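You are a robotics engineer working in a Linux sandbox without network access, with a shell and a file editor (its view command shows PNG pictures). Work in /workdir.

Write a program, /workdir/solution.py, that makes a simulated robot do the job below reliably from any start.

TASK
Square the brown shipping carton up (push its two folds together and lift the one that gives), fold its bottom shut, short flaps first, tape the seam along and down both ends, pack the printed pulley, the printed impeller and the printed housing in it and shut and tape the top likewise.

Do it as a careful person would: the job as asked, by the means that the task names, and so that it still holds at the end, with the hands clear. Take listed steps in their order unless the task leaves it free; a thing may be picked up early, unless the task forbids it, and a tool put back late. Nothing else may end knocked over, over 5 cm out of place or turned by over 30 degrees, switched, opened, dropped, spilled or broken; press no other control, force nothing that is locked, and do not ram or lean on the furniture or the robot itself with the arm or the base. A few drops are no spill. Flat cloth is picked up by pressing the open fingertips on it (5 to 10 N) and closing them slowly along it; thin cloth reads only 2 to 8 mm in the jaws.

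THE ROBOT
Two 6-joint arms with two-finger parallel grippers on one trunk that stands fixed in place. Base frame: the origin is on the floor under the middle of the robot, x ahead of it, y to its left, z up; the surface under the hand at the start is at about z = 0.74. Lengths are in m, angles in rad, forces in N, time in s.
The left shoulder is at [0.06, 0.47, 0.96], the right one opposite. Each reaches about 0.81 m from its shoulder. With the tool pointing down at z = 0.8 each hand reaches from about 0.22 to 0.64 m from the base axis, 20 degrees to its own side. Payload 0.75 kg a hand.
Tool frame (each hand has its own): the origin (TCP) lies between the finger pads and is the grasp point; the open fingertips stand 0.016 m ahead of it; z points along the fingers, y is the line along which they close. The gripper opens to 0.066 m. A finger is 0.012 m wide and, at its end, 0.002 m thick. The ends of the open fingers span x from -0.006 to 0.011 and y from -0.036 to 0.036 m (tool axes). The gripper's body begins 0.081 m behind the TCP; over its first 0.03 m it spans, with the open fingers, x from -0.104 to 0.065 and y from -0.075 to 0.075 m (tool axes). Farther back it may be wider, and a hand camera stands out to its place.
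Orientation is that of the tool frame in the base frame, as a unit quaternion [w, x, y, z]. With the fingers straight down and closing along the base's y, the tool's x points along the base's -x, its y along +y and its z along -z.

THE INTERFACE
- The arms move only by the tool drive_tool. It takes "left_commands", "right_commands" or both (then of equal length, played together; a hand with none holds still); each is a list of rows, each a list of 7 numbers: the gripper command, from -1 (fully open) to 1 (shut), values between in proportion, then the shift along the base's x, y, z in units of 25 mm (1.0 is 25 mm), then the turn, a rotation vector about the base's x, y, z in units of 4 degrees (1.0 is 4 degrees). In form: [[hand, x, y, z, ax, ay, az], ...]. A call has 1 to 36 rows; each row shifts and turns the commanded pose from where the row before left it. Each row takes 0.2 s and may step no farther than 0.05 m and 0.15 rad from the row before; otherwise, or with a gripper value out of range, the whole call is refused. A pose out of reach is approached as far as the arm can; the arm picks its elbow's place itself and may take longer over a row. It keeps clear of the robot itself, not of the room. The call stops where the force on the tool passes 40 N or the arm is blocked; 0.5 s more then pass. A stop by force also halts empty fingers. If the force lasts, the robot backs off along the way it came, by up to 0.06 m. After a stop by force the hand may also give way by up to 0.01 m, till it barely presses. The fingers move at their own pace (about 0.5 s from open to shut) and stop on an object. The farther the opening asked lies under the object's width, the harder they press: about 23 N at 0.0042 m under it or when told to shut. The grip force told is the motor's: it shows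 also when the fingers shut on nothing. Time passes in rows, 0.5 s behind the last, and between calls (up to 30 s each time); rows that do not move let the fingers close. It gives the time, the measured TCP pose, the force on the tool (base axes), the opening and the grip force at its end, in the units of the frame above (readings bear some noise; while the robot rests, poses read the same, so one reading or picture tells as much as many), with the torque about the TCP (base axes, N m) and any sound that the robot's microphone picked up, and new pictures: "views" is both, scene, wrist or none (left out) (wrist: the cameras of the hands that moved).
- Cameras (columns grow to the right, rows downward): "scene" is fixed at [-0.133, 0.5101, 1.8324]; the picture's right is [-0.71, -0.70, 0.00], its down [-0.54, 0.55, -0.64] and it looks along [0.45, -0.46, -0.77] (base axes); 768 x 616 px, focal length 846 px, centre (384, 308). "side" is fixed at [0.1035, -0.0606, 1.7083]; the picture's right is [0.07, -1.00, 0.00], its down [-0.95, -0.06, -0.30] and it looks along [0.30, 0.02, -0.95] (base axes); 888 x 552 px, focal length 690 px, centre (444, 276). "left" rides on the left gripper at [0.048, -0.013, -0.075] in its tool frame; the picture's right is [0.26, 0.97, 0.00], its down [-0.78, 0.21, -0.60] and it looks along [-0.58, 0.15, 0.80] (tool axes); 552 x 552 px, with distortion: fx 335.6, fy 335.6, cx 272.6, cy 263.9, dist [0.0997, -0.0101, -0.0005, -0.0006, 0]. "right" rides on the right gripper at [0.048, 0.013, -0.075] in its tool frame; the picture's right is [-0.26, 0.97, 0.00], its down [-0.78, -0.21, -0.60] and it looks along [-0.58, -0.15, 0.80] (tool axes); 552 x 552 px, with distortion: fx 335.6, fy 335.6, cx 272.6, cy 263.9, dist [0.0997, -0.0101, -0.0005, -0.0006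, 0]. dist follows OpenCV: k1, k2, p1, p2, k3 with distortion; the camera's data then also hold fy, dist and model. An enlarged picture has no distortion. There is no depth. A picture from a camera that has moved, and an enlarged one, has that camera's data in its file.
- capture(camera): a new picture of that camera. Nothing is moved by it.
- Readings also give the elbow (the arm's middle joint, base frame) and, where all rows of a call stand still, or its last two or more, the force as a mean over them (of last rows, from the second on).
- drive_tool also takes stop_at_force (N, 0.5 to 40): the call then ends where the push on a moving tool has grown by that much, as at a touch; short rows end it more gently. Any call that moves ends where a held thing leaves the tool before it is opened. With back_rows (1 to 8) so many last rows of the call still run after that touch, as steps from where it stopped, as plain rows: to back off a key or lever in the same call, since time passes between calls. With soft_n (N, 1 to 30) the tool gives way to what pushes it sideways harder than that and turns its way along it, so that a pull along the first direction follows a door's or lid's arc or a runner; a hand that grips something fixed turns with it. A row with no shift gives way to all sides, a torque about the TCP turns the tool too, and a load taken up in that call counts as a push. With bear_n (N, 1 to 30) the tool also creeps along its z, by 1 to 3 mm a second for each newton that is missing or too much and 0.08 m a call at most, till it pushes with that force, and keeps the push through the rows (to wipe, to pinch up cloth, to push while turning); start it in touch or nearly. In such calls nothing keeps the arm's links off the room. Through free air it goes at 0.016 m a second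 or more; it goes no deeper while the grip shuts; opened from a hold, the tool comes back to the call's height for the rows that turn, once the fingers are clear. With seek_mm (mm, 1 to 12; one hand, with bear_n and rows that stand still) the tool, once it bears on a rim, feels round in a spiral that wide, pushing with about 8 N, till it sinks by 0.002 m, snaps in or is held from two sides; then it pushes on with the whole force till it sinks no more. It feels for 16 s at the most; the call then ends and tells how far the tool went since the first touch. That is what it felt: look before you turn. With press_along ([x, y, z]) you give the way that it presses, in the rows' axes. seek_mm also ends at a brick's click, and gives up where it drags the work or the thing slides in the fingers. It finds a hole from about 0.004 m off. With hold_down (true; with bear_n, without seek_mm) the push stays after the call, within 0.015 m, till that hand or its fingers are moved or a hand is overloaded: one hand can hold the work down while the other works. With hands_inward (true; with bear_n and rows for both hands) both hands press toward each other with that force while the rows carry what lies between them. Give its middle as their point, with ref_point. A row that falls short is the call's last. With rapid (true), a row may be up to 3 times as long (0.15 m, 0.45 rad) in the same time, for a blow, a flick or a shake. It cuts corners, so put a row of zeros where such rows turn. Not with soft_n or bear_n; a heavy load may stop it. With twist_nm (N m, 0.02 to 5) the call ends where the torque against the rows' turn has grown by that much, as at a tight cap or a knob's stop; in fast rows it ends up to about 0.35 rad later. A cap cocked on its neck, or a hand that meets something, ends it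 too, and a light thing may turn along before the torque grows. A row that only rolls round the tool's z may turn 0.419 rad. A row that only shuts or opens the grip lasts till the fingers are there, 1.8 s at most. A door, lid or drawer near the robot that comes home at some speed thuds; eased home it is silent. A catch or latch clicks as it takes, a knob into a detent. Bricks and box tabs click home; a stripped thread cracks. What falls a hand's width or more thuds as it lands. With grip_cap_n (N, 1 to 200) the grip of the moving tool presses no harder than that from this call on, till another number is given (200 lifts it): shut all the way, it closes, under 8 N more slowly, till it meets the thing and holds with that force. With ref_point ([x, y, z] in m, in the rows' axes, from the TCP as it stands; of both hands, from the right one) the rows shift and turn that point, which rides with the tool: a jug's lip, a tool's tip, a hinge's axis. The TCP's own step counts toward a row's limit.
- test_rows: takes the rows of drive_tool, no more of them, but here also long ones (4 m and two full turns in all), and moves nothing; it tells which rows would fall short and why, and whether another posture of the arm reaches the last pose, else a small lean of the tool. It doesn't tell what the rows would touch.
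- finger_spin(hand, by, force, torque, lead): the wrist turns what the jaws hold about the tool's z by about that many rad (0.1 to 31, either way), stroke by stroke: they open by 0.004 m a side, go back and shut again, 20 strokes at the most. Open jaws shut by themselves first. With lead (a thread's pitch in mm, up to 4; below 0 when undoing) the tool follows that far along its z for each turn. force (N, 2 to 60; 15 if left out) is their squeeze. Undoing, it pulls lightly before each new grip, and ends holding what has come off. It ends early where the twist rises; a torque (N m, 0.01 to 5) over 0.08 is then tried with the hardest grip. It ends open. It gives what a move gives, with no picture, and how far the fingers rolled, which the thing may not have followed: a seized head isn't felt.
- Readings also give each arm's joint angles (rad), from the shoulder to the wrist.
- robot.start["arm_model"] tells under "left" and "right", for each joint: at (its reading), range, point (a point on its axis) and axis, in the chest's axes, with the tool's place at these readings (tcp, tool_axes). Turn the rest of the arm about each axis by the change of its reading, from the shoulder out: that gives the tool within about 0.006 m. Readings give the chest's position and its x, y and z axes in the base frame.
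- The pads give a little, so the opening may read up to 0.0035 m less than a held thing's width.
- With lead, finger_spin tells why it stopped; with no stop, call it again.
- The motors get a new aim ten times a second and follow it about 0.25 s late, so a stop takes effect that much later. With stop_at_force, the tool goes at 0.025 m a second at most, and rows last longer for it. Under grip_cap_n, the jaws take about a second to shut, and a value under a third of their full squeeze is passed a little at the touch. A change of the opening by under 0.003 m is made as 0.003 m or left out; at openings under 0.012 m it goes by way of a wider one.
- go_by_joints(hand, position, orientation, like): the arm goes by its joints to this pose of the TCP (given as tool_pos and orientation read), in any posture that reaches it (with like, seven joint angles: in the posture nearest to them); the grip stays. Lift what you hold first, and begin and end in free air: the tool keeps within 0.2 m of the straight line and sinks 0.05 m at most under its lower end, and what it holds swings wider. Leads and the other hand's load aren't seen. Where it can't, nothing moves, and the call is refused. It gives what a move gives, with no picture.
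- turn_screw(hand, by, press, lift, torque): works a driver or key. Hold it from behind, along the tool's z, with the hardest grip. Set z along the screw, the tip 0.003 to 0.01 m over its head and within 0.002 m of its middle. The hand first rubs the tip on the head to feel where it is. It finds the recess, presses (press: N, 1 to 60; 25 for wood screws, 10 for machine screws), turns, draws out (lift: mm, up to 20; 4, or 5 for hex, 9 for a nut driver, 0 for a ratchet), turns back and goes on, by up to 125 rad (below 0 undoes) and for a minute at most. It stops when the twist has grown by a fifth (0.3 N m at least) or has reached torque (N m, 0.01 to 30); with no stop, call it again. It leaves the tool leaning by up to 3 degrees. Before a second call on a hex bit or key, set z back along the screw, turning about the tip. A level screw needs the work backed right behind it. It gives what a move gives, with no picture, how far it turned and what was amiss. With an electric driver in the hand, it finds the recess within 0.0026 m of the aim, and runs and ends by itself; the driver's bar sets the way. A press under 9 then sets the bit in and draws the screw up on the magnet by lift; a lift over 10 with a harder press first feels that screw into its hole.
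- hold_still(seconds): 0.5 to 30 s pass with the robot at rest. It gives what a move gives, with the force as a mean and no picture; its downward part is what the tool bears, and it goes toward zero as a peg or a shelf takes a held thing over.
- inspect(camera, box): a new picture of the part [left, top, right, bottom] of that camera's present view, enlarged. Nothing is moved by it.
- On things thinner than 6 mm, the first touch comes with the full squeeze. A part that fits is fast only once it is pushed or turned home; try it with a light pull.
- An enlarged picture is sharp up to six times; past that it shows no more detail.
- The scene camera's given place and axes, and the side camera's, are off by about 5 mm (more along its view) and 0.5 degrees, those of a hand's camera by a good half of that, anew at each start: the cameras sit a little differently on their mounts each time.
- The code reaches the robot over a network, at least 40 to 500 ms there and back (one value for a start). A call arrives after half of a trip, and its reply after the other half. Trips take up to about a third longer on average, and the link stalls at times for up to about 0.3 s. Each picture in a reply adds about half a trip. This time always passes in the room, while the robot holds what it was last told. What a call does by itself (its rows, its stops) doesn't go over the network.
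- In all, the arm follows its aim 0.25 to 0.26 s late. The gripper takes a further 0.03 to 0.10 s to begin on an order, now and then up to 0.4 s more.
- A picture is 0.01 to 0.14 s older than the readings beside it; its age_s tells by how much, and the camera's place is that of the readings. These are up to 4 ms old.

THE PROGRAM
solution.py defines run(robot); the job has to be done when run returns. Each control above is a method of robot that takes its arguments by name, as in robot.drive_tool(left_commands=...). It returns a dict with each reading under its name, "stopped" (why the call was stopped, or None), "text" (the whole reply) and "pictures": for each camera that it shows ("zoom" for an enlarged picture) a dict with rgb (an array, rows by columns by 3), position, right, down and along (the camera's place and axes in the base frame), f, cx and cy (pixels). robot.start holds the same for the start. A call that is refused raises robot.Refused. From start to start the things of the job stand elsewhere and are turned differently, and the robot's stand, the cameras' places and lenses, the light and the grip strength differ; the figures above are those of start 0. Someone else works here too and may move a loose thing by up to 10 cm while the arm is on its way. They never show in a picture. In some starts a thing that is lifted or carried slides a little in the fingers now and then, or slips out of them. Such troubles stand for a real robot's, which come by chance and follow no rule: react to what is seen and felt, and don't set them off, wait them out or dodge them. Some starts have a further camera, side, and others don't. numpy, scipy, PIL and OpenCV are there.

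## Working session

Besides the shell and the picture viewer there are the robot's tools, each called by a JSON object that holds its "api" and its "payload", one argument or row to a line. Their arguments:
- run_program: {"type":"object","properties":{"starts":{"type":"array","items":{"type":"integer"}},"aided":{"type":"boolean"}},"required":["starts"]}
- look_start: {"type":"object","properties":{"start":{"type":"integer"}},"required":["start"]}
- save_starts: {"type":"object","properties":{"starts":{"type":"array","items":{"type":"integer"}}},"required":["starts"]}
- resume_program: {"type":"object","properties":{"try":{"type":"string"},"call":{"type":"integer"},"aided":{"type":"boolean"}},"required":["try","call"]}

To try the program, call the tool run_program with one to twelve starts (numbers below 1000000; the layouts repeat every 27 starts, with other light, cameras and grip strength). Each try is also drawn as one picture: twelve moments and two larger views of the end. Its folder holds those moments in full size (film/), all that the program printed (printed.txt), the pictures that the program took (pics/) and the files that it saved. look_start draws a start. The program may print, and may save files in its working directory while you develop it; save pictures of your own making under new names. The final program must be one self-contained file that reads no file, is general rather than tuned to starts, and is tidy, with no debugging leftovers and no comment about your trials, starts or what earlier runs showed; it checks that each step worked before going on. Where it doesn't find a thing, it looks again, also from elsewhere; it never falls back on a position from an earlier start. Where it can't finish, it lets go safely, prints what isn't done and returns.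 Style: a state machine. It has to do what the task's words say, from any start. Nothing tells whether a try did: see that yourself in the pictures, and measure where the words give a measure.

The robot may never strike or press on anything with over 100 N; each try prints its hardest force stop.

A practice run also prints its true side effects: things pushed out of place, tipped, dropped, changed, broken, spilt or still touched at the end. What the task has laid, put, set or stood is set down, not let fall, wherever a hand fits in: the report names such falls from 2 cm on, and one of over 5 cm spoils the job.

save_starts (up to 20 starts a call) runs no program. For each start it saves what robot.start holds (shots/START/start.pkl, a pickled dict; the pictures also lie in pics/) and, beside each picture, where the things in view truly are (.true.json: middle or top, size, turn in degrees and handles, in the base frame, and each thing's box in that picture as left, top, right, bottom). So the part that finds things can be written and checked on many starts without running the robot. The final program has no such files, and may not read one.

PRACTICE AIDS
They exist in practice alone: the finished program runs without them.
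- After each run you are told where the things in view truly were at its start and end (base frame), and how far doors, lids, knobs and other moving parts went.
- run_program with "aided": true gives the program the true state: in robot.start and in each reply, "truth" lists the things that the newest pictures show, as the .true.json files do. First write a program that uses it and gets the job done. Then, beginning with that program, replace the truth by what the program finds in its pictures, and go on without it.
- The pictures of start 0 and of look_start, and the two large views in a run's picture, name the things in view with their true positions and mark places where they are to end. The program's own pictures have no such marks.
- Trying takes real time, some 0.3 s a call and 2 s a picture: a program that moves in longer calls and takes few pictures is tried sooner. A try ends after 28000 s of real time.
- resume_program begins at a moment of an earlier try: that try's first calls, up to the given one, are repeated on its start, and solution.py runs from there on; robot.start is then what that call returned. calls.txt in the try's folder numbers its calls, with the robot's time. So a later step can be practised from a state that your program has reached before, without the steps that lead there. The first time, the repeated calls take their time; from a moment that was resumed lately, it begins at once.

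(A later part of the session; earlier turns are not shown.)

```bash
cd /workdir; wc -l src/*.py dev/*.py; df -h . | tail -1
```

```text
   192 src/10_geo.py
   230 src/20_arms.py
   246 src/30_cams.py
    98 src/40_carton.py
   252 src/50_sight.py
    71 src/60_ground.py
   894 src/70_job.py
    54 dev/a1.py
    33 dev/a2.py
    13 dev/a3.py
    27 dev/a4.py
    19 dev/a5.py
    10 dev/a6.py
     8 dev/a7.py
     5 dev/a8.py
    68 dev/base.py
    23 dev/cal.py
    26 dev/cam.py
    57 dev/cm.py
    11 dev/dbg.py
    91 dev/dry.py
    28 dev/e1.py
   117 dev/e10.py
    11 dev/e11.py
    38 dev/e12.py
    73 dev/e13.py
    25 dev/e14.py
    12 dev/e15.py
    21 dev/e2.py
    18 dev/e3.py
    18 dev/e4.py
    20 dev/e5.py
    24 dev/e6.py
    26 dev/e7.py
    39 dev/e8.py
    18 dev/e9.py
     5 dev/ed.py
     7 dev/eg.py
    22 dev/ev.py
   112 dev/h.py
   172 dev/j.py
    23 dev/k1.py
    28 dev/kin.py
    24 dev/km.py
    31 dev/km2.py
    36 dev/km3.py
    10 dev/lg.py
    34 dev/lib.py
    20 dev/old.py
    21 dev/r1.py
     9 dev/shots.py
     7 dev/sv.py
     9 dev/t.py
    10 dev/ties.py
    24 dev/ties2.py
     3 dev/x.py
  3523 total
/dev/vda        252G  8.1G   74G  10% /
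```

```bash
cd /workdir; cat src/10_geo.py src/20_arms.py
```

```text
import itertools
import math
from collections import Counter

import cv2
import numpy as np
from scipy.optimize import least_squares
from scipy.spatial.distance import cdist
from scipy.spatial.transform import Rotation

# ---------------------------------------------------------------- geometry

TABLE = 0.74
TIP = 0.016  # from the grasp point to the fingertips
HANDS = ("left", "right")
SIDE, OTHER = {"left": 1.0, "right": -1.0}, {"left": "right", "right": "left"}
rad, deg = math.radians, math.degrees


def vec(*a):
    return np.array(a, float)


EX, EY, EZ = np.eye(3)


def norm(v):
    return float(np.linalg.norm(v))


def unit(v):
    return np.asarray(v, float) / norm(v)


def turn(v):
    """Rotation matrix of a rotation vector."""
    return cv2.Rodrigues(np.asarray(v, float))[0]


def turn_of(R):
    """Rotation vector of a rotation matrix."""
    return Rotation.from_matrix(R).as_rotvec()


def heading(a):
    return vec(math.cos(a), math.sin(a), 0)


def bearing(v):
    return math.atan2(v[1], v[0])


def level(v):
    return vec(v[0], v[1], 0)


def wrap(a, period=2 * math.pi):
    return (a + period / 2) % period - period / 2


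def axes(z, x=None, y=None):
    """Tool axes with the fingers along z, and x or y as near as can be to the one given."""
    z = unit(z)
    x = np.cross(y, z) if x is None else np.asarray(x, float)
    x = unit(x - z * (x @ z))
    return np.column_stack([x, np.cross(z, x), z])


def slanted(toward, dip):
    """The direction that points along a level vector and dips by so many degrees."""
    return unit(toward) * math.cos(rad(dip)) - EZ * math.sin(rad(dip))


class Pose:
    """A place and three axes."""

    def __init__(self, p, R):
        self.p, self.R = np.asarray(p, float), np.asarray(R, float)

    def __matmul__(self, other):
        if isinstance(other, Pose):
            return Pose(self.p + self.R @ other.p, self.R @ other.R)
        return self.p + np.asarray(other, float) @ self.R.T

    def __add__(self, shift):
        return Pose(self.p + shift, self.R)

    def __sub__(self, shift):
        return Pose(self.p - shift, self.R)

    def inverse(self):
        return Pose(-self.R.T @ self.p, self.R.T)

    def about(self, centre, rotvec):
        S = turn(rotvec)
        return Pose(centre + S @ (self.p - centre), S @ self.R)

    def toward(self, other, t):
        return Pose(self.p + t * (other.p - self.p), turn(t * turn_of(other.R @ self.R.T)) @ self.R)

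    def apart(self, other):
        return norm(other.p - self.p), norm(turn_of(other.R @ self.R.T))


class Trouble(Exception):
    """A step did not work out."""


# -------------------------------------------------------------- kinematics

SHOULDER = {hand: vec(0.06, 0.47 * SIDE[hand], 0.96) for hand in HANDS}
UPPER_ARM, ELBOW_SET, FOREARM, WRIST = math.hypot(0.3, 0.06), math.atan2(0.06, 0.3), 0.3, 0.2
JOINT_RANGE = np.array([[-3.05, 3.05], [-1.81, 1.22], [0.035, 3.10], [-3.05, 3.05], [-1.83, 2.19], [-3.05, 3.05]])
FLANGE = np.array([[0, 0, 1.0], [0, 1, 0], [-1, 0, 0]])


def links(hand, q):
    """The tool's pose, the elbow and the wrist at these joint angles."""
    s = -SIDE[hand]
    waist = turn(EZ * s * q[0])
    elbow = SHOULDER[hand] + waist @ turn(EY * (q[1] + ELBOW_SET)) @ EZ * UPPER_ARM
    forearm = waist @ turn(EY * (q[1] + q[2] - math.pi / 2))
    wrist = elbow + forearm @ EX * FOREARM
    tool = forearm @ turn(EX * s * q[3]) @ turn(EY * q[4]) @ turn(EX * s * q[5])
    return Pose(wrist + tool @ EX * WRIST, tool @ FLANGE), elbow, wrist


def forward(hand, q):
    return links(hand, q)[0]


def inverse(hand, pose, margin=0.0):
    """Joint angles for a pose (elbow up, wrist bent forward), or None if out of reach."""
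    s = -SIDE[hand]
    d = pose.p - pose.R[:, 2] * WRIST - SHOULDER[hand]
    span, out = norm(d), math.hypot(d[0], d[1])
    c = (UPPER_ARM ** 2 + span ** 2 - FOREARM ** 2) / (2 * UPPER_ARM * span)
    if abs(c) > 1:
        return None
    waist, lean = math.atan2(d[1], d[0]), math.atan2(out, d[2]) - math.acos(c)
    dip = math.atan2(UPPER_ARM * math.cos(lean) - d[2], out - UPPER_ARM * math.sin(lean))
    M = (turn(EZ * waist) @ turn(EY * dip)).T @ pose.R @ FLANGE.T
    q = vec(s * waist, lean - ELBOW_SET, dip - lean + ELBOW_SET + math.pi / 2, s * math.atan2(M[1, 0], -M[2, 0]),
            math.acos(np.clip(M[0, 0], -1, 1)), s * math.atan2(M[0, 1], M[0, 2]))
    inside = (q > JOINT_RANGE[:, 0] + margin).all() and (q < JOINT_RANGE[:, 1] - margin).all()
    return q if inside and q[4] > margin else None


def ease(hand, path):
    """How far, in rad, the arm stays from its limits, from full stretch and from a straight wrist along a path."""
    track = [inverse(hand, pose) for pose in path]
    if any(q is None for q in track) or np.abs(np.diff(track, axis=0)).max(initial=0) > 1.2:
        return -1.0
    q = np.array(track)
    return min((q - JOINT_RANGE[:, 0]).min(), (JOINT_RANGE[:, 1] - q).min(), q[:, 4].min() - 0.25, q[:, 2].min() / 2 - 0.25)


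def above(hand, pose, height):
    """The pose raised by so much, or by as much of it as the arm reaches with ease."""
    return next((pose + EZ * h for h in np.linspace(height, 0, 9) if ease(hand, [pose + EZ * h]) > 0), pose)


def tip_at(point, R, corner=(0, 0, 0)):
    """The pose with these axes that has the fingertip, or a corner so far beside it, at the point."""
    return Pose(point - R @ (EZ * TIP + corner), R)


def leaning(toward, dip):
    """Tool axes that point along a level vector and dip, with the jaws level and the camera on the underside."""
    return axes(slanted(toward, dip), y=np.cross(EZ, toward))


def block(us, vs, zs):
    return np.array([[u, v, z] for u in us for v in vs for z in zs])


def hand_solids(gap):
    """Convex solids in the tool's axes: the two fingers, their rail, the two boxes on it and the wrist."""
    cuts = (TIP, 0.006, 0.002), (0, 0.008, 0.01), (-0.045, 0.025, 0.033)
    fingers = [np.concatenate([block((-half, half), (side * gap / 2, side * (gap / 2 + thick)), [z]) for z, half, thick in cuts])
               for side in (1, -1)]
    return fingers + [block((-0.022, 0.022), (-0.078, 0, 0.078), (-0.075, -0.11)), block((0.035, 0.065), (-0.03, 0.03), (-0.07, -0.1)),
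                      block((-0.11, -0.05), (-0.021, 0.021), (-0.085, -0.14)), block((-0.03, 0.03), (-0.03, 0.03), (-0.045, -0.2))]


def arm_solids(hand, q, gap):
    """The hand and the forearm as convex solids in the base frame."""
    tool, elbow, wrist = links(hand, q)
    cube = block(*[(-0.04, 0.04)] * 3)
    return [tool @ solid for solid in hand_solids(gap)] + [np.concatenate([wrist + cube, elbow + cube])]


# -------------------------------------------------------------------- arms

OPEN, SHUT = -1.0, 1.0
ROW_SHIFT, ROW_TURN, ROWS = 0.045, 0.14, 36
DRAG = np.radians([0.2, 0.65, 0.6, 0.2, 0.25, 0.3])  # how far friction keeps each joint behind its command
STIFFNESS = vec(70, 280, 260, 22, 65, 13)  # of the joints, N m a rad
ARCHES = [vec(out, up, 0, 0, 0, 0) for out, up in  # of the waist and the shoulder
          ((0, 0), (0, 0.12), (0.12, 0), (0.1, 0.12), (0, 0.25), (0.25, 0), (0.2, 0.25), (0, 0.4), (0.3, 0.4))]
SAG = 9.0  # the arm hangs under its command as if this force pulled at the wrist


def opening(width):
    """The gripper command for this gap between the fingers."""
    return 1 - 2 * min(width / 0.066, 1)


def torques(hand, q, push, contact, weight, centre):
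    """The joint torques that hold up the arm and a weight and make the contact point push with this force."""
    def work(q):
        tool, _, wrist = links(hand, q)
        return (tool @ contact) @ push + (tool @ centre)[2] * weight + tool.p[2] + SAG * wrist[2]

    here = work(q)
    return vec(*((work(q + step) - here) / 1e-5 for step in np.eye(6) * 1e-5))


class Arms:
    """Moves the hands to true poses: the joints' zero errors, their give and their friction are made up for."""

    def __init__(self, robot, crowding):
        self.robot, self.reading, self.crowding = robot, robot.start, crowding
        self.zero = {hand: np.zeros(6) for hand in HANDS}
        self.grip = {hand: OPEN if self.gap(hand) > 0.06 else SHUT for hand in HANDS}
        self.sent, self.aim, self.lead, self.trim, self.push = {}, {}, {}, {}, {}
        self.contact = {hand: EZ * TIP for hand in HANDS}
        self.load = {hand: (0.0, np.zeros(3)) for hand in HANDS}
        for hand in HANDS:
            self.restart(hand)

    def restart(self, hand):
        """The robot's command has fallen back to about where the hand is."""
        self.sent[hand], self.aim[hand] = self.told_pose(hand), self.joints(hand)
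        self.lead[hand], self.trim[hand], self.push[hand] = np.zeros(6), np.zeros(6), np.zeros(3)

    def give(self, hand):
        return torques(hand, self.aim[hand], self.push[hand], self.contact[hand], *self.load[hand]) / STIFFNESS

    def command(self, hand):
        """The pose to ask for, so that the joints get to their aim and the hand pushes as it should."""
        return forward(hand, self.aim[hand] - self.zero[hand] + self.lead[hand] + self.trim[hand] + self.give(hand))

    def advance(self, hand, q, push):
        """Takes a new aim and push. Friction works against the way in which either changes."""
        step, give = q - self.aim[hand], self.give(hand)
        self.aim[hand], self.push[hand] = q, push
        self.lead[hand] = np.clip(self.lead[hand] + 4 * step + self.give(hand) - give, -DRAG, DRAG)
        self.trim[hand] = self.trim[hand] * math.exp(-norm(step) / 0.7)

    def anchor(self, hand, q):
        """Goes to these joint angles by an absolute command, so that later steps count from a known pose."""
        self.restart(hand)
        self.aim[hand] = q
        pose = self.command(hand)
        x, y, z, w = Rotation.from_matrix(pose.R).as_quat().tolist()
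        self.reading = self.robot.go_by_joints(hand=hand, position=pose.p.tolist(), orientation=[w, x, y, z],
                                               like=np.insert(q - self.zero[hand], 2, 0).tolist())
        self.sent[hand] = pose
        self.check([hand])

    def check(self, hands):
        fault = self.reading["stopped"] or next((key for key in self.reading if "out of reach" in key), None)
        if fault:
            for hand in hands:
                self.restart(hand)
            raise Trouble(fault)

    def heard(self, sound):
        return sound in str(self.reading.get("heard"))

    def set_zero(self, hand, zero):
        self.aim[hand] = self.aim[hand] + zero - self.zero[hand]
        self.zero[hand] = zero

    def told_pose(self, hand):
        w, x, y, z = self.reading[hand + "_orientation"]
        return Pose(self.reading[hand + "_tool_pos"], Rotation.from_quat([x, y, z, w]).as_matrix())

    def told_joints(self, hand):
        return np.delete(np.array(self.reading[hand + "_joint angles"], float), 2)

    def joints(self, hand):
        return self.told_joints(hand) + self.zero[hand]

    def pose(self, hand):
        return forward(hand, self.joints(hand))

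    def goal(self, hand):
        return forward(hand, self.aim[hand])

    def miss(self, hand):
        """How far the hand stands from its goal."""
        return self.pose(hand).p - self.goal(hand).p

    def gap(self, hand):
        return self.reading[hand + "_finger_gap"]

    @staticmethod
    def solve(hand, pose):
        q = inverse(hand, pose)
        if q is None:
            raise Trouble("the %s hand cannot reach %s" % (hand, np.round(pose.p, 3)))
        return q

    def play(self, tracks, push=None, rest=0, **options):
        """Plays lists of joint angles, one a row, while the pushes change to those given."""
        moving = max(len(track) for track in tracks.values())
        ramps = {hand: (push or {}).get(hand, self.push[hand]) for hand in tracks}
        ramps = {hand: ramp if np.ndim(ramp) == 2 else np.linspace(self.push[hand], ramp, moving + 1)[1:]
                 for hand, ramp in ramps.items()}
        for first in range(0, moving + rest, ROWS):
            commands = {}
            for hand, track in tracks.items():
                rows = commands[hand + "_commands"] = []
                for i in range(first, min(moving + rest, first + ROWS)):
                    self.advance(hand, track[min(i, len(track) - 1)], ramps[hand][min(i, moving - 1)])
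                    was, now = self.sent[hand], self.command(hand)
                    shift, angle = was.apart(now)
                    self.sent[hand] = now = was.toward(now, 1 / max(1, shift / 0.0495, angle / 0.149))
                    rows.append([self.grip[hand], *((now.p - was.p) / 0.025).tolist(),
                                 *(turn_of(now.R @ was.R.T) / rad(4)).tolist()])
            self.reading = self.robot.drive_tool(**commands, **options)
            self.check(tracks)

    def follow(self, paths, step=ROW_SHIFT, twist=ROW_TURN, pushes=None, **options):
        """The hands pass through their lists of poses together, on straight lines, with a push for each pose."""
        last = {hand: self.goal(hand) for hand in paths}
        tracks, ramps = {hand: [] for hand in paths}, {hand: [self.push[hand]] for hand in pushes or ()}
        for i in range(max(len(path) for path in paths.values())):
            goals = {hand: path[min(i, len(path) - 1)] for hand, path in paths.items()}
            spans = [last[hand].apart(goals[hand]) for hand in paths]
            count = max(1, *(math.ceil(max(shift / step, angle / twist)) for shift, angle in spans))
            for count in (count, 2 * count, 3 * count):  # near a straight wrist the joints need more time
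                legs = {hand: [self.solve(hand, last[hand].toward(goals[hand], k / count)) for k in range(count + 1)]
                        for hand in paths}
                if np.abs(np.diff(list(legs.values()), axis=1)).max() < 0.3:
                    break
            for hand in paths:
                tracks[hand] += legs[hand][1:]
            for hand, ramp in ramps.items():
                ramp += list(np.linspace(ramp[-1], pushes[hand][i], count + 1)[1:])
            last = goals
        if pushes:
            options["push"] = {hand: ramp[1:] for hand, ramp in ramps.items()}
        self.play(tracks, **options)

    def move(self, goals, **options):
        self.follow({hand: [goal] for hand, goal in goals.items()}, **options)

    def shift(self, shifts, **options):
        self.move({hand: self.goal(hand) + shift for hand, shift in shifts.items()}, **options)

    def route(self, hand, goal, beside):
        """A way by the joints while the other hand takes the way beside it; it arches where it would pass near things."""
        start, end = self.aim[hand], self.solve(hand, goal) if isinstance(goal, Pose) else goal
        crowding, ts, options = self.crowding(hand), np.linspace(0, 1, len(beside))[:, None], []
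        for arch in ARCHES:
            way = np.clip(start + ts * (end - start) - np.sin(ts * math.pi) * arch, *JOINT_RANGE.T)
            cost = sum(crowding(forward(hand, q), forward(OTHER[hand], other)) for q, other in zip(way[1:-1], beside[1:-1]))
            options.append((cost + 0.01 * norm(arch), way))
            if cost < 0.001 or norm(end - start) < 0.05:
                break
        return min(options, key=lambda option: option[0])[1]

    def swing(self, goals, **options):
        """The hands go to poses, or to joint angles, by their joints."""
        ways, effort = {hand: np.tile(self.aim[hand], (21, 1)) for hand in HANDS}, np.full(20, 1e-6)
        for hand in list(goals) * len(goals):
            ways[hand] = self.route(hand, goals[hand], ways[OTHER[hand]])
        for hand in goals:
            poses = [forward(hand, q) for q in ways[hand]]
            spans = np.array([a.apart(b) for a, b in zip(poses, poses[1:])]) / (ROW_SHIFT, ROW_TURN)
            effort = np.column_stack([effort, spans, np.abs(np.diff(ways[hand], axis=0)) / 0.2]).max(1)
        spent = np.cumsum([0, *effort])
        marks = np.linspace(0, spent[-1], math.ceil(spent[-1]) + 1)[1:]
        self.play({hand: np.column_stack([np.interp(marks, spent, angles) for angles in ways[hand].T]) for hand in goals},
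                  **options)

    def descend(self, goals, height, **options):
        """The hands swing to places above their goals and come straight down."""
        self.swing({hand: above(hand, goal, height) for hand, goal in goals.items()})
        self.move(goals, **options)

    def rise(self, hands, height, **options):
        self.move({hand: above(hand, self.goal(hand), height) for hand in hands}, **options)

    def press(self, push, rows=4, **options):
        """The hands keep their aims and change how they push."""
        self.play({hand: [self.aim[hand]] * rows for hand in push}, push=push, **options)

    def bear_down(self, forces, rounds=6):
        """The hands go down until they bear on something with these forces. Gives how far above their aims that is."""
        before = {hand: self.goal(hand).p[2] for hand in forces}
        self.press({hand: self.push[hand] * (1, 1, 0) - EZ * force for hand, force in forces.items()})
        for _ in range(rounds):
            shifts = {hand: EZ * self.miss(hand)[2] for hand in forces if abs(self.miss(hand)[2]) > 0.001}
            if not shifts:
                break
            self.shift(shifts)
        return {hand: EZ * (self.pose(hand).p[2] - before[hand]) for hand in forces}

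    def set_grip(self, grips, **options):
        self.grip.update(grips)
        self.play({hand: [self.aim[hand]] * 2 for hand in grips}, **options)

    def settle(self, hands, within=0.0015, tries=3):
        """Corrects what is left of the joints' errors, in free air; what that takes against friction is not kept."""
        kept = {hand: self.trim[hand] + self.aim[hand] - self.joints(hand) for hand in hands}
        for _ in range(tries):
            off = [hand for hand in hands if norm(self.miss(hand)) > within]
            if not off:
                break
            for hand in off:
                error = self.aim[hand] - self.joints(hand)
                error[np.abs(error) < rad(0.1)] = 0
                self.trim[hand] = self.trim[hand] + error
                self.lead[hand] = np.where(error * self.lead[hand] < 0, 0.5 * DRAG * np.sign(error), self.lead[hand])
            self.play({hand: [self.aim[hand]] for hand in off})
        self.trim.update(kept)
```

```bash
cd /workdir; cat src/30_cams.py
```

```text
# ----------------------------------------------------------------- cameras

COLOURS = {  # lowest and highest hue in degrees, least saturation
    "table": (75, 203, 0.15), "brown": (15, 55, 0.1), "red": (-70, 10, 0.2), "yellow": (37, 72, 0.42),
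    "navy": (214, 250, 0.52), "orange": (22, 39, 0.42), "blue": (205, 224, 0.45)}


class View:
    """One picture, freed of its distortion, with its camera's lens and true pose."""

    def __init__(self, name, picture, arms, edge=0.0):
        self.name, self.rgb, self.layers, self.edge = name, np.ascontiguousarray(picture["rgb"]), {}, edge
        self.robot = [solid for hand in HANDS for solid in arm_solids(hand, arms.joints(hand), arms.gap(hand))]
        self.focal = vec(picture["f"], picture.get("fy") or picture["f"])
        self.centre = vec(picture["cx"], picture["cy"]) - 0.5
        self.size = np.array(self.rgb.shape[1::-1])
        if picture.get("dist") is not None:
            lens = np.vstack([np.column_stack([np.diag(self.focal), self.centre]), EZ])
            self.rgb = cv2.undistort(self.rgb, lens, np.asarray(picture["dist"], float))
        R = np.column_stack([picture[key] for key in ("right", "down", "along")])
        self.pose = self.told = Pose(picture["position"], Rotation.from_matrix(R).as_matrix())
        self.joints = {hand: arms.told_joints(hand) for hand in HANDS}
        if name in HANDS:
            self.mount = arms.told_pose(name).inverse() @ self.told

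    def correct(self, zero, errors):
        """Puts the camera where it truly is, given the joints' zero errors and the mounts' errors."""
        error = errors.get(self.name, np.zeros(6))
        base = self.told
        if self.name in HANDS:
            base = forward(self.name, self.joints[self.name] + zero[self.name]) @ self.mount
        self.pose = base @ Pose(error[:3], turn(error[3:]))
        return self

    def pixel(self, points):
        """Where points show; those behind the camera land far outside."""
        d = (np.asarray(points, float) - self.pose.p) @ self.pose.R
        px = d[..., :2] / np.maximum(d[..., 2:], 0.01) * self.focal + self.centre
        return np.where(d[..., 2:] > 0.01, np.clip(px, -1e4, 1e4), -1e4)

    def ray(self, pixels):
        n = (np.asarray(pixels, float) - self.centre) / self.focal
        return np.concatenate([n, np.ones(n.shape[:-1] + (1,))], -1) @ self.pose.R.T

    def sample(self, image, points, blend=cv2.INTER_LINEAR):
        """The image's values at a grid of points; zero outside the picture."""
        px = self.pixel(points).astype(np.float32)
        return cv2.remap(image, px[..., 0], px[..., 1], blend)

    def mask(self, colour):
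        """1 where the picture has that colour, else 0."""
        if colour not in self.layers:
            smooth = cv2.GaussianBlur(self.rgb.astype(np.float32), (0, 0), 0.8)
            hue, saturation, value = cv2.split(cv2.cvtColor(smooth, cv2.COLOR_RGB2HSV))
            low, high, least = COLOURS[colour]
            fits = ((hue - low) % 360 < high - low) & (saturation > least) & (saturation * value > 9)
            if colour == "brown":  # in a strong light card looks grey, which can be told only against the table
                x, y = self.backdrop()
                fits |= (saturation < 0.15) & (value > 85) & (x > 0.27) & (x < 0.57) & (np.abs(y) < 0.6)
            self.layers[colour] = fits.astype(np.float32)
        return self.layers[colour]

    def backdrop(self):
        """For each pixel the x and y at which its ray meets the table's plane."""
        rays = self.ray(np.stack(np.meshgrid(*map(np.arange, self.size)), -1))
        return np.moveaxis(self.pose.p + rays * (TABLE - self.pose.p[2]) / np.minimum(rays[..., 2:], -1e-3), -1, 0)[:2]

    def clear(self):
        """0 where the robot's own arms are in the picture, else 1."""
        clear = np.ones(self.size[::-1], np.float32)
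        for solid in self.robot:
            window, mask = self.outline([solid], 4)
            clear[window] *= 1 - cv2.dilate(mask, box_kernel(9))
        return clear

    def evidence(self, colour):
        """How much each pixel speaks for a thing of that colour: the table rules it out, anything else may hide it."""
        if ("for", colour) not in self.layers:
            doubt, seen = 0.15, self.mask(colour)
            if colour == "brown":  # the floor in front of the table may be brown too
                doubt, seen = 0.03, seen * np.where(self.backdrop()[0] > self.edge, 1, 0.05).astype(np.float32)
            self.layers["for", colour] = (1 + doubt) * seen - (1 - doubt) * self.mask("table") * self.clear() - doubt
        return self.layers["for", colour]

    def slopes(self):
        """The products xx, xy and yy of the picture's slopes in colour."""
        if "slopes" not in self.layers:
            light = cv2.GaussianBlur(np.log(self.rgb.astype(np.float32) + 25), (0, 0), 1.2)
            x, y = (cv2.Sobel(light, -1, k, 1 - k, scale=1 / 8) for k in (1, 0))
            products = np.stack([(a * b).mean(-1) for a, b in ((x, x), (x, y), (y, y))], -1)
            self.layers["slopes"] = products * self.clear()[..., None]
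        return self.layers["slopes"]

    def outline(self, solids, margin=0):
        """The pixels that some convex solids cover, as a window of the picture and a mask in it."""
        corners = [self.pixel(solid) for solid in solids]
        every = np.concatenate(corners)
        low = np.clip(every.min(0).astype(int) - margin, 0, self.size)
        high = np.clip(every.max(0).astype(int) + margin + 2, 0, self.size)
        if (high <= low).any() or every.min() <= -1e4:
            return np.s_[:1, :1], np.zeros((1, 1), np.uint8)
        mask = np.zeros((high - low)[::-1], np.uint8)
        for px in corners:
            cv2.fillConvexPoly(mask, cv2.convexHull(np.round((px - low) * 8).astype(np.int32)), 1, shift=3)
        return np.s_[low[1]:high[1], low[0]:high[0]], mask


class Map:
    """A grid over the table, rows along x and columns along y."""

    def __init__(self, cell, xs=(0.12, 0.84), ys=(-0.8, 0.7)):
        self.cell, self.corner = cell, vec(xs[0], ys[0])
        self.xy = np.stack(np.meshgrid(np.arange(*xs, cell), np.arange(*ys, cell), indexing="ij"), -1)

    def at(self, z):
        return np.concatenate([self.xy, np.full(self.xy.shape[:2] + (1,), z)], -1)

    def index(self, point):
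        i = np.round((np.asarray(point)[..., :2] - self.corner) / self.cell).astype(int)
        return np.clip(i[..., 0], 0, self.xy.shape[0] - 1), np.clip(i[..., 1], 0, self.xy.shape[1] - 1)


def box_kernel(n):
    return np.ones((n, n), np.uint8)


class Calibration:
    """Finds the joints' zero errors and the cameras' true mounts by matching the table's grain between pictures."""

    GRID = Map(0.00125)
    PATCH = 22

    def __init__(self, views):
        self.views = views
        self.names = sorted({view.name for view in views})
        spread = [[0.02, 0.01, 0.01, 0.05, 0.04, 0.05]] * 2
        spread += [[0.003] * 3 + [0.005] * 3 if name in HANDS else [0.006] * 3 + [0.009] * 3 for name in self.names]
        self.spread = np.concatenate(spread)
        self.values = np.zeros(len(self.spread))
        self.apply(self.values)

    def apply(self, values):
        parts = values.reshape(-1, 6)
        self.zero, self.errors = dict(zip(HANDS, parts)), dict(zip(self.names, parts[2:]))
        for view in self.views:
            view.correct(self.zero, self.errors)

    def grain(self, view):
        """The table's grain as seen from straight above, and where it is seen."""
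        points = self.GRID.at(TABLE)
        green = cv2.morphologyEx(view.mask("table").astype(np.uint8), cv2.MORPH_CLOSE, box_kernel(5))
        seen = view.sample(cv2.erode(green, box_kernel(5)), points, cv2.INTER_NEAREST).astype(np.float32)
        seen *= np.linalg.norm(points - view.pose.p, axis=-1) * 0.45 < view.pose.p[2] - TABLE
        light = view.sample(np.log(cv2.GaussianBlur(view.rgb.sum(-1).astype(np.float32), (0, 0), 0.7) + 20), points)
        fine, coarse = (cv2.GaussianBlur(light * seen, (0, 0), s) / (cv2.GaussianBlur(seen, (0, 0), s) + 1e-3)
                        for s in (0.9, 3.5))
        return np.clip((fine - coarse) * seen, -0.1, 0.1), cv2.blur(seen, (2 * self.PATCH + 1,) * 2)

    def match(self, a, b, reach, stride):
        """Points of the map a and where their grain lies on the map b."""
        (grain_a, cover_a), (grain_b, cover_b) = a, b
        w, pairs = self.PATCH, []
        wide = cv2.copyMakeBorder(grain_b, reach, reach, reach, reach, cv2.BORDER_CONSTANT)
        usable = (cover_a > 0.85) & (cover_b > (0.4 if reach > 20 else 0.8))
        for i, j in np.argwhere(usable[w:-w:stride, w:-w:stride]) * stride + w:
            score = cv2.matchTemplate(wide[i - w:i + w + 2 * reach + 1, j - w:j + w + 2 * reach + 1],
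                                      grain_a[i - w:i + w + 1, j - w:j + w + 1], cv2.TM_CCORR)
            m, n = np.unravel_index(score.argmax(), score.shape)
            if not (0 < m < 2 * reach and 0 < n < 2 * reach):
                continue
            found = wide[i - w + m:i + w + m + 1, j - w + n:j + w + n + 1]
            if score[m, n] > 0.35 * norm(found) * norm(grain_a[i - w:i + w + 1, j - w:j + w + 1]):
                peak = [0.5 * (s[0] - s[2]) / (s[0] - 2 * s[1] + s[2] - 1e-12)
                        for s in (score[m - 1:m + 2, n], score[m, n - 1:n + 2])]
                pairs.append([self.GRID.xy[i, j], self.GRID.xy[i, j] + (vec(m, n) - reach + peak) * self.GRID.cell])
        if len(pairs) < 8:
            return None
        pairs = np.array(pairs)
        _, agree = cv2.estimateAffine2D(pairs[:, 0] * 1000, pairs[:, 1] * 1000, ransacReprojThreshold=4)
        pairs = pairs[agree[:, 0] > 0]
        if len(pairs) < 8 or agree.mean() < 0.25:
            return None
        pairs = pairs[::math.ceil(len(pairs) / 24)]
        return np.concatenate([pairs, np.full((len(pairs), 2, 1), TABLE)], -1)

    def refine(self, reach, stride):
        """One round of matching and fitting. Gives the matched pictures of each camera and the error left."""
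        maps = [self.grain(view) for view in self.views]
        ties = []
        for i, a in enumerate(self.views):
            for j, b in enumerate(self.views[:i]):
                pairs = self.match(maps[i], maps[j], reach, stride)
                if pairs is not None:
                    ties.append((i, a.pixel(pairs[:, 0]), j, b.pixel(pairs[:, 1])))
        if not ties:
            return {}, math.inf
        owner = np.concatenate([np.full(len(tie[1]), tie[k]) for k in (0, 2) for tie in ties])
        pixels = np.concatenate([tie[k] for k in (1, 3) for tie in ties])
        rays = {i: self.views[i].ray(pixels[owner == i]) @ self.views[i].pose.R for i in set(owner)}

        def misfit(values):
            self.apply(values)
            points = np.zeros((len(owner), 2))
            for i, ray in rays.items():
                camera = self.views[i].pose
                d = ray @ camera.R.T
                points[owner == i] = camera.p[:2] + d[:, :2] * (TABLE - camera.p[2]) / d[:, 2:]
            first, second = np.split(points, 2)
            return np.concatenate([(first - second).ravel() / 0.001, values / self.spread])

        fit = least_squares(misfit, self.values, x_scale=self.spread, loss="soft_l1", max_nfev=15)
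        self.values = fit.x
        self.apply(self.values)
        matched = {name: sum(self.views[i].name == name for i in rays) for name in self.names}
        return matched, float(np.median(np.abs(fit.fun[:-len(self.values)]))) * 0.001

    def run(self):
        for reach, stride in ((48, 24), (24, 24), (8, 22), (4, 22)):
            matched, error = self.refine(reach, stride)
        return all(matched.get(hand, 0) >= 4 for hand in HANDS) and error < 0.001


SURVEY = np.radians([[41, 24, 62, -2, 92, -92], [89, 10, 106, -68, 92, -74], [71, -7, 130, -97, 44, -64],
                     [41, 28, 63, 1, 86, 107], [-24, -27, 144, 74, 58, 94], [-44, -44, 155, 68, 78, 24]])
PARK = np.radians([0, -40, 120, 0, 85, 0])


def peering(hand, target, azimuth, dip, distance):
    """A pose from which the hand's camera sees the target clear of the fingers. The angles are in degrees."""
    R = leaning(heading(rad(azimuth)), dip + 21)
    return Pose(target - R @ (unit(vec(-0.36, 0.09 * SIDE[hand], 0.93)) * distance + vec(0.048, 0, -0.075)), R)


def lookouts(hand, target, cameras, distance=0.42):
    """Poses from which to peer at a target, first those that leave the fixed cameras' view of it free."""
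    found = []
    for swing, dip in itertools.product((0, 20, 40, 60, -20), (45, 35, 57)):
        pose = peering(hand, target, -SIDE[hand] * (90 - swing), dip, distance)
        if ease(hand, [pose]) > 0.1:
            _, elbow, wrist = links(hand, inverse(hand, pose))
            arm = np.concatenate([np.linspace(pose.p, wrist, 4), np.linspace(wrist, elbow, 5)])
            free = [np.linalg.norm(np.cross(arm - camera, unit(target - camera)), axis=1).min() for camera in cameras]
            found.append((abs(swing) + abs(dip - 45) - 1000 * np.minimum(free, 0.19).sum(), pose))
    return [pose for _, pose in sorted(found, key=lambda entry: entry[0])]
```

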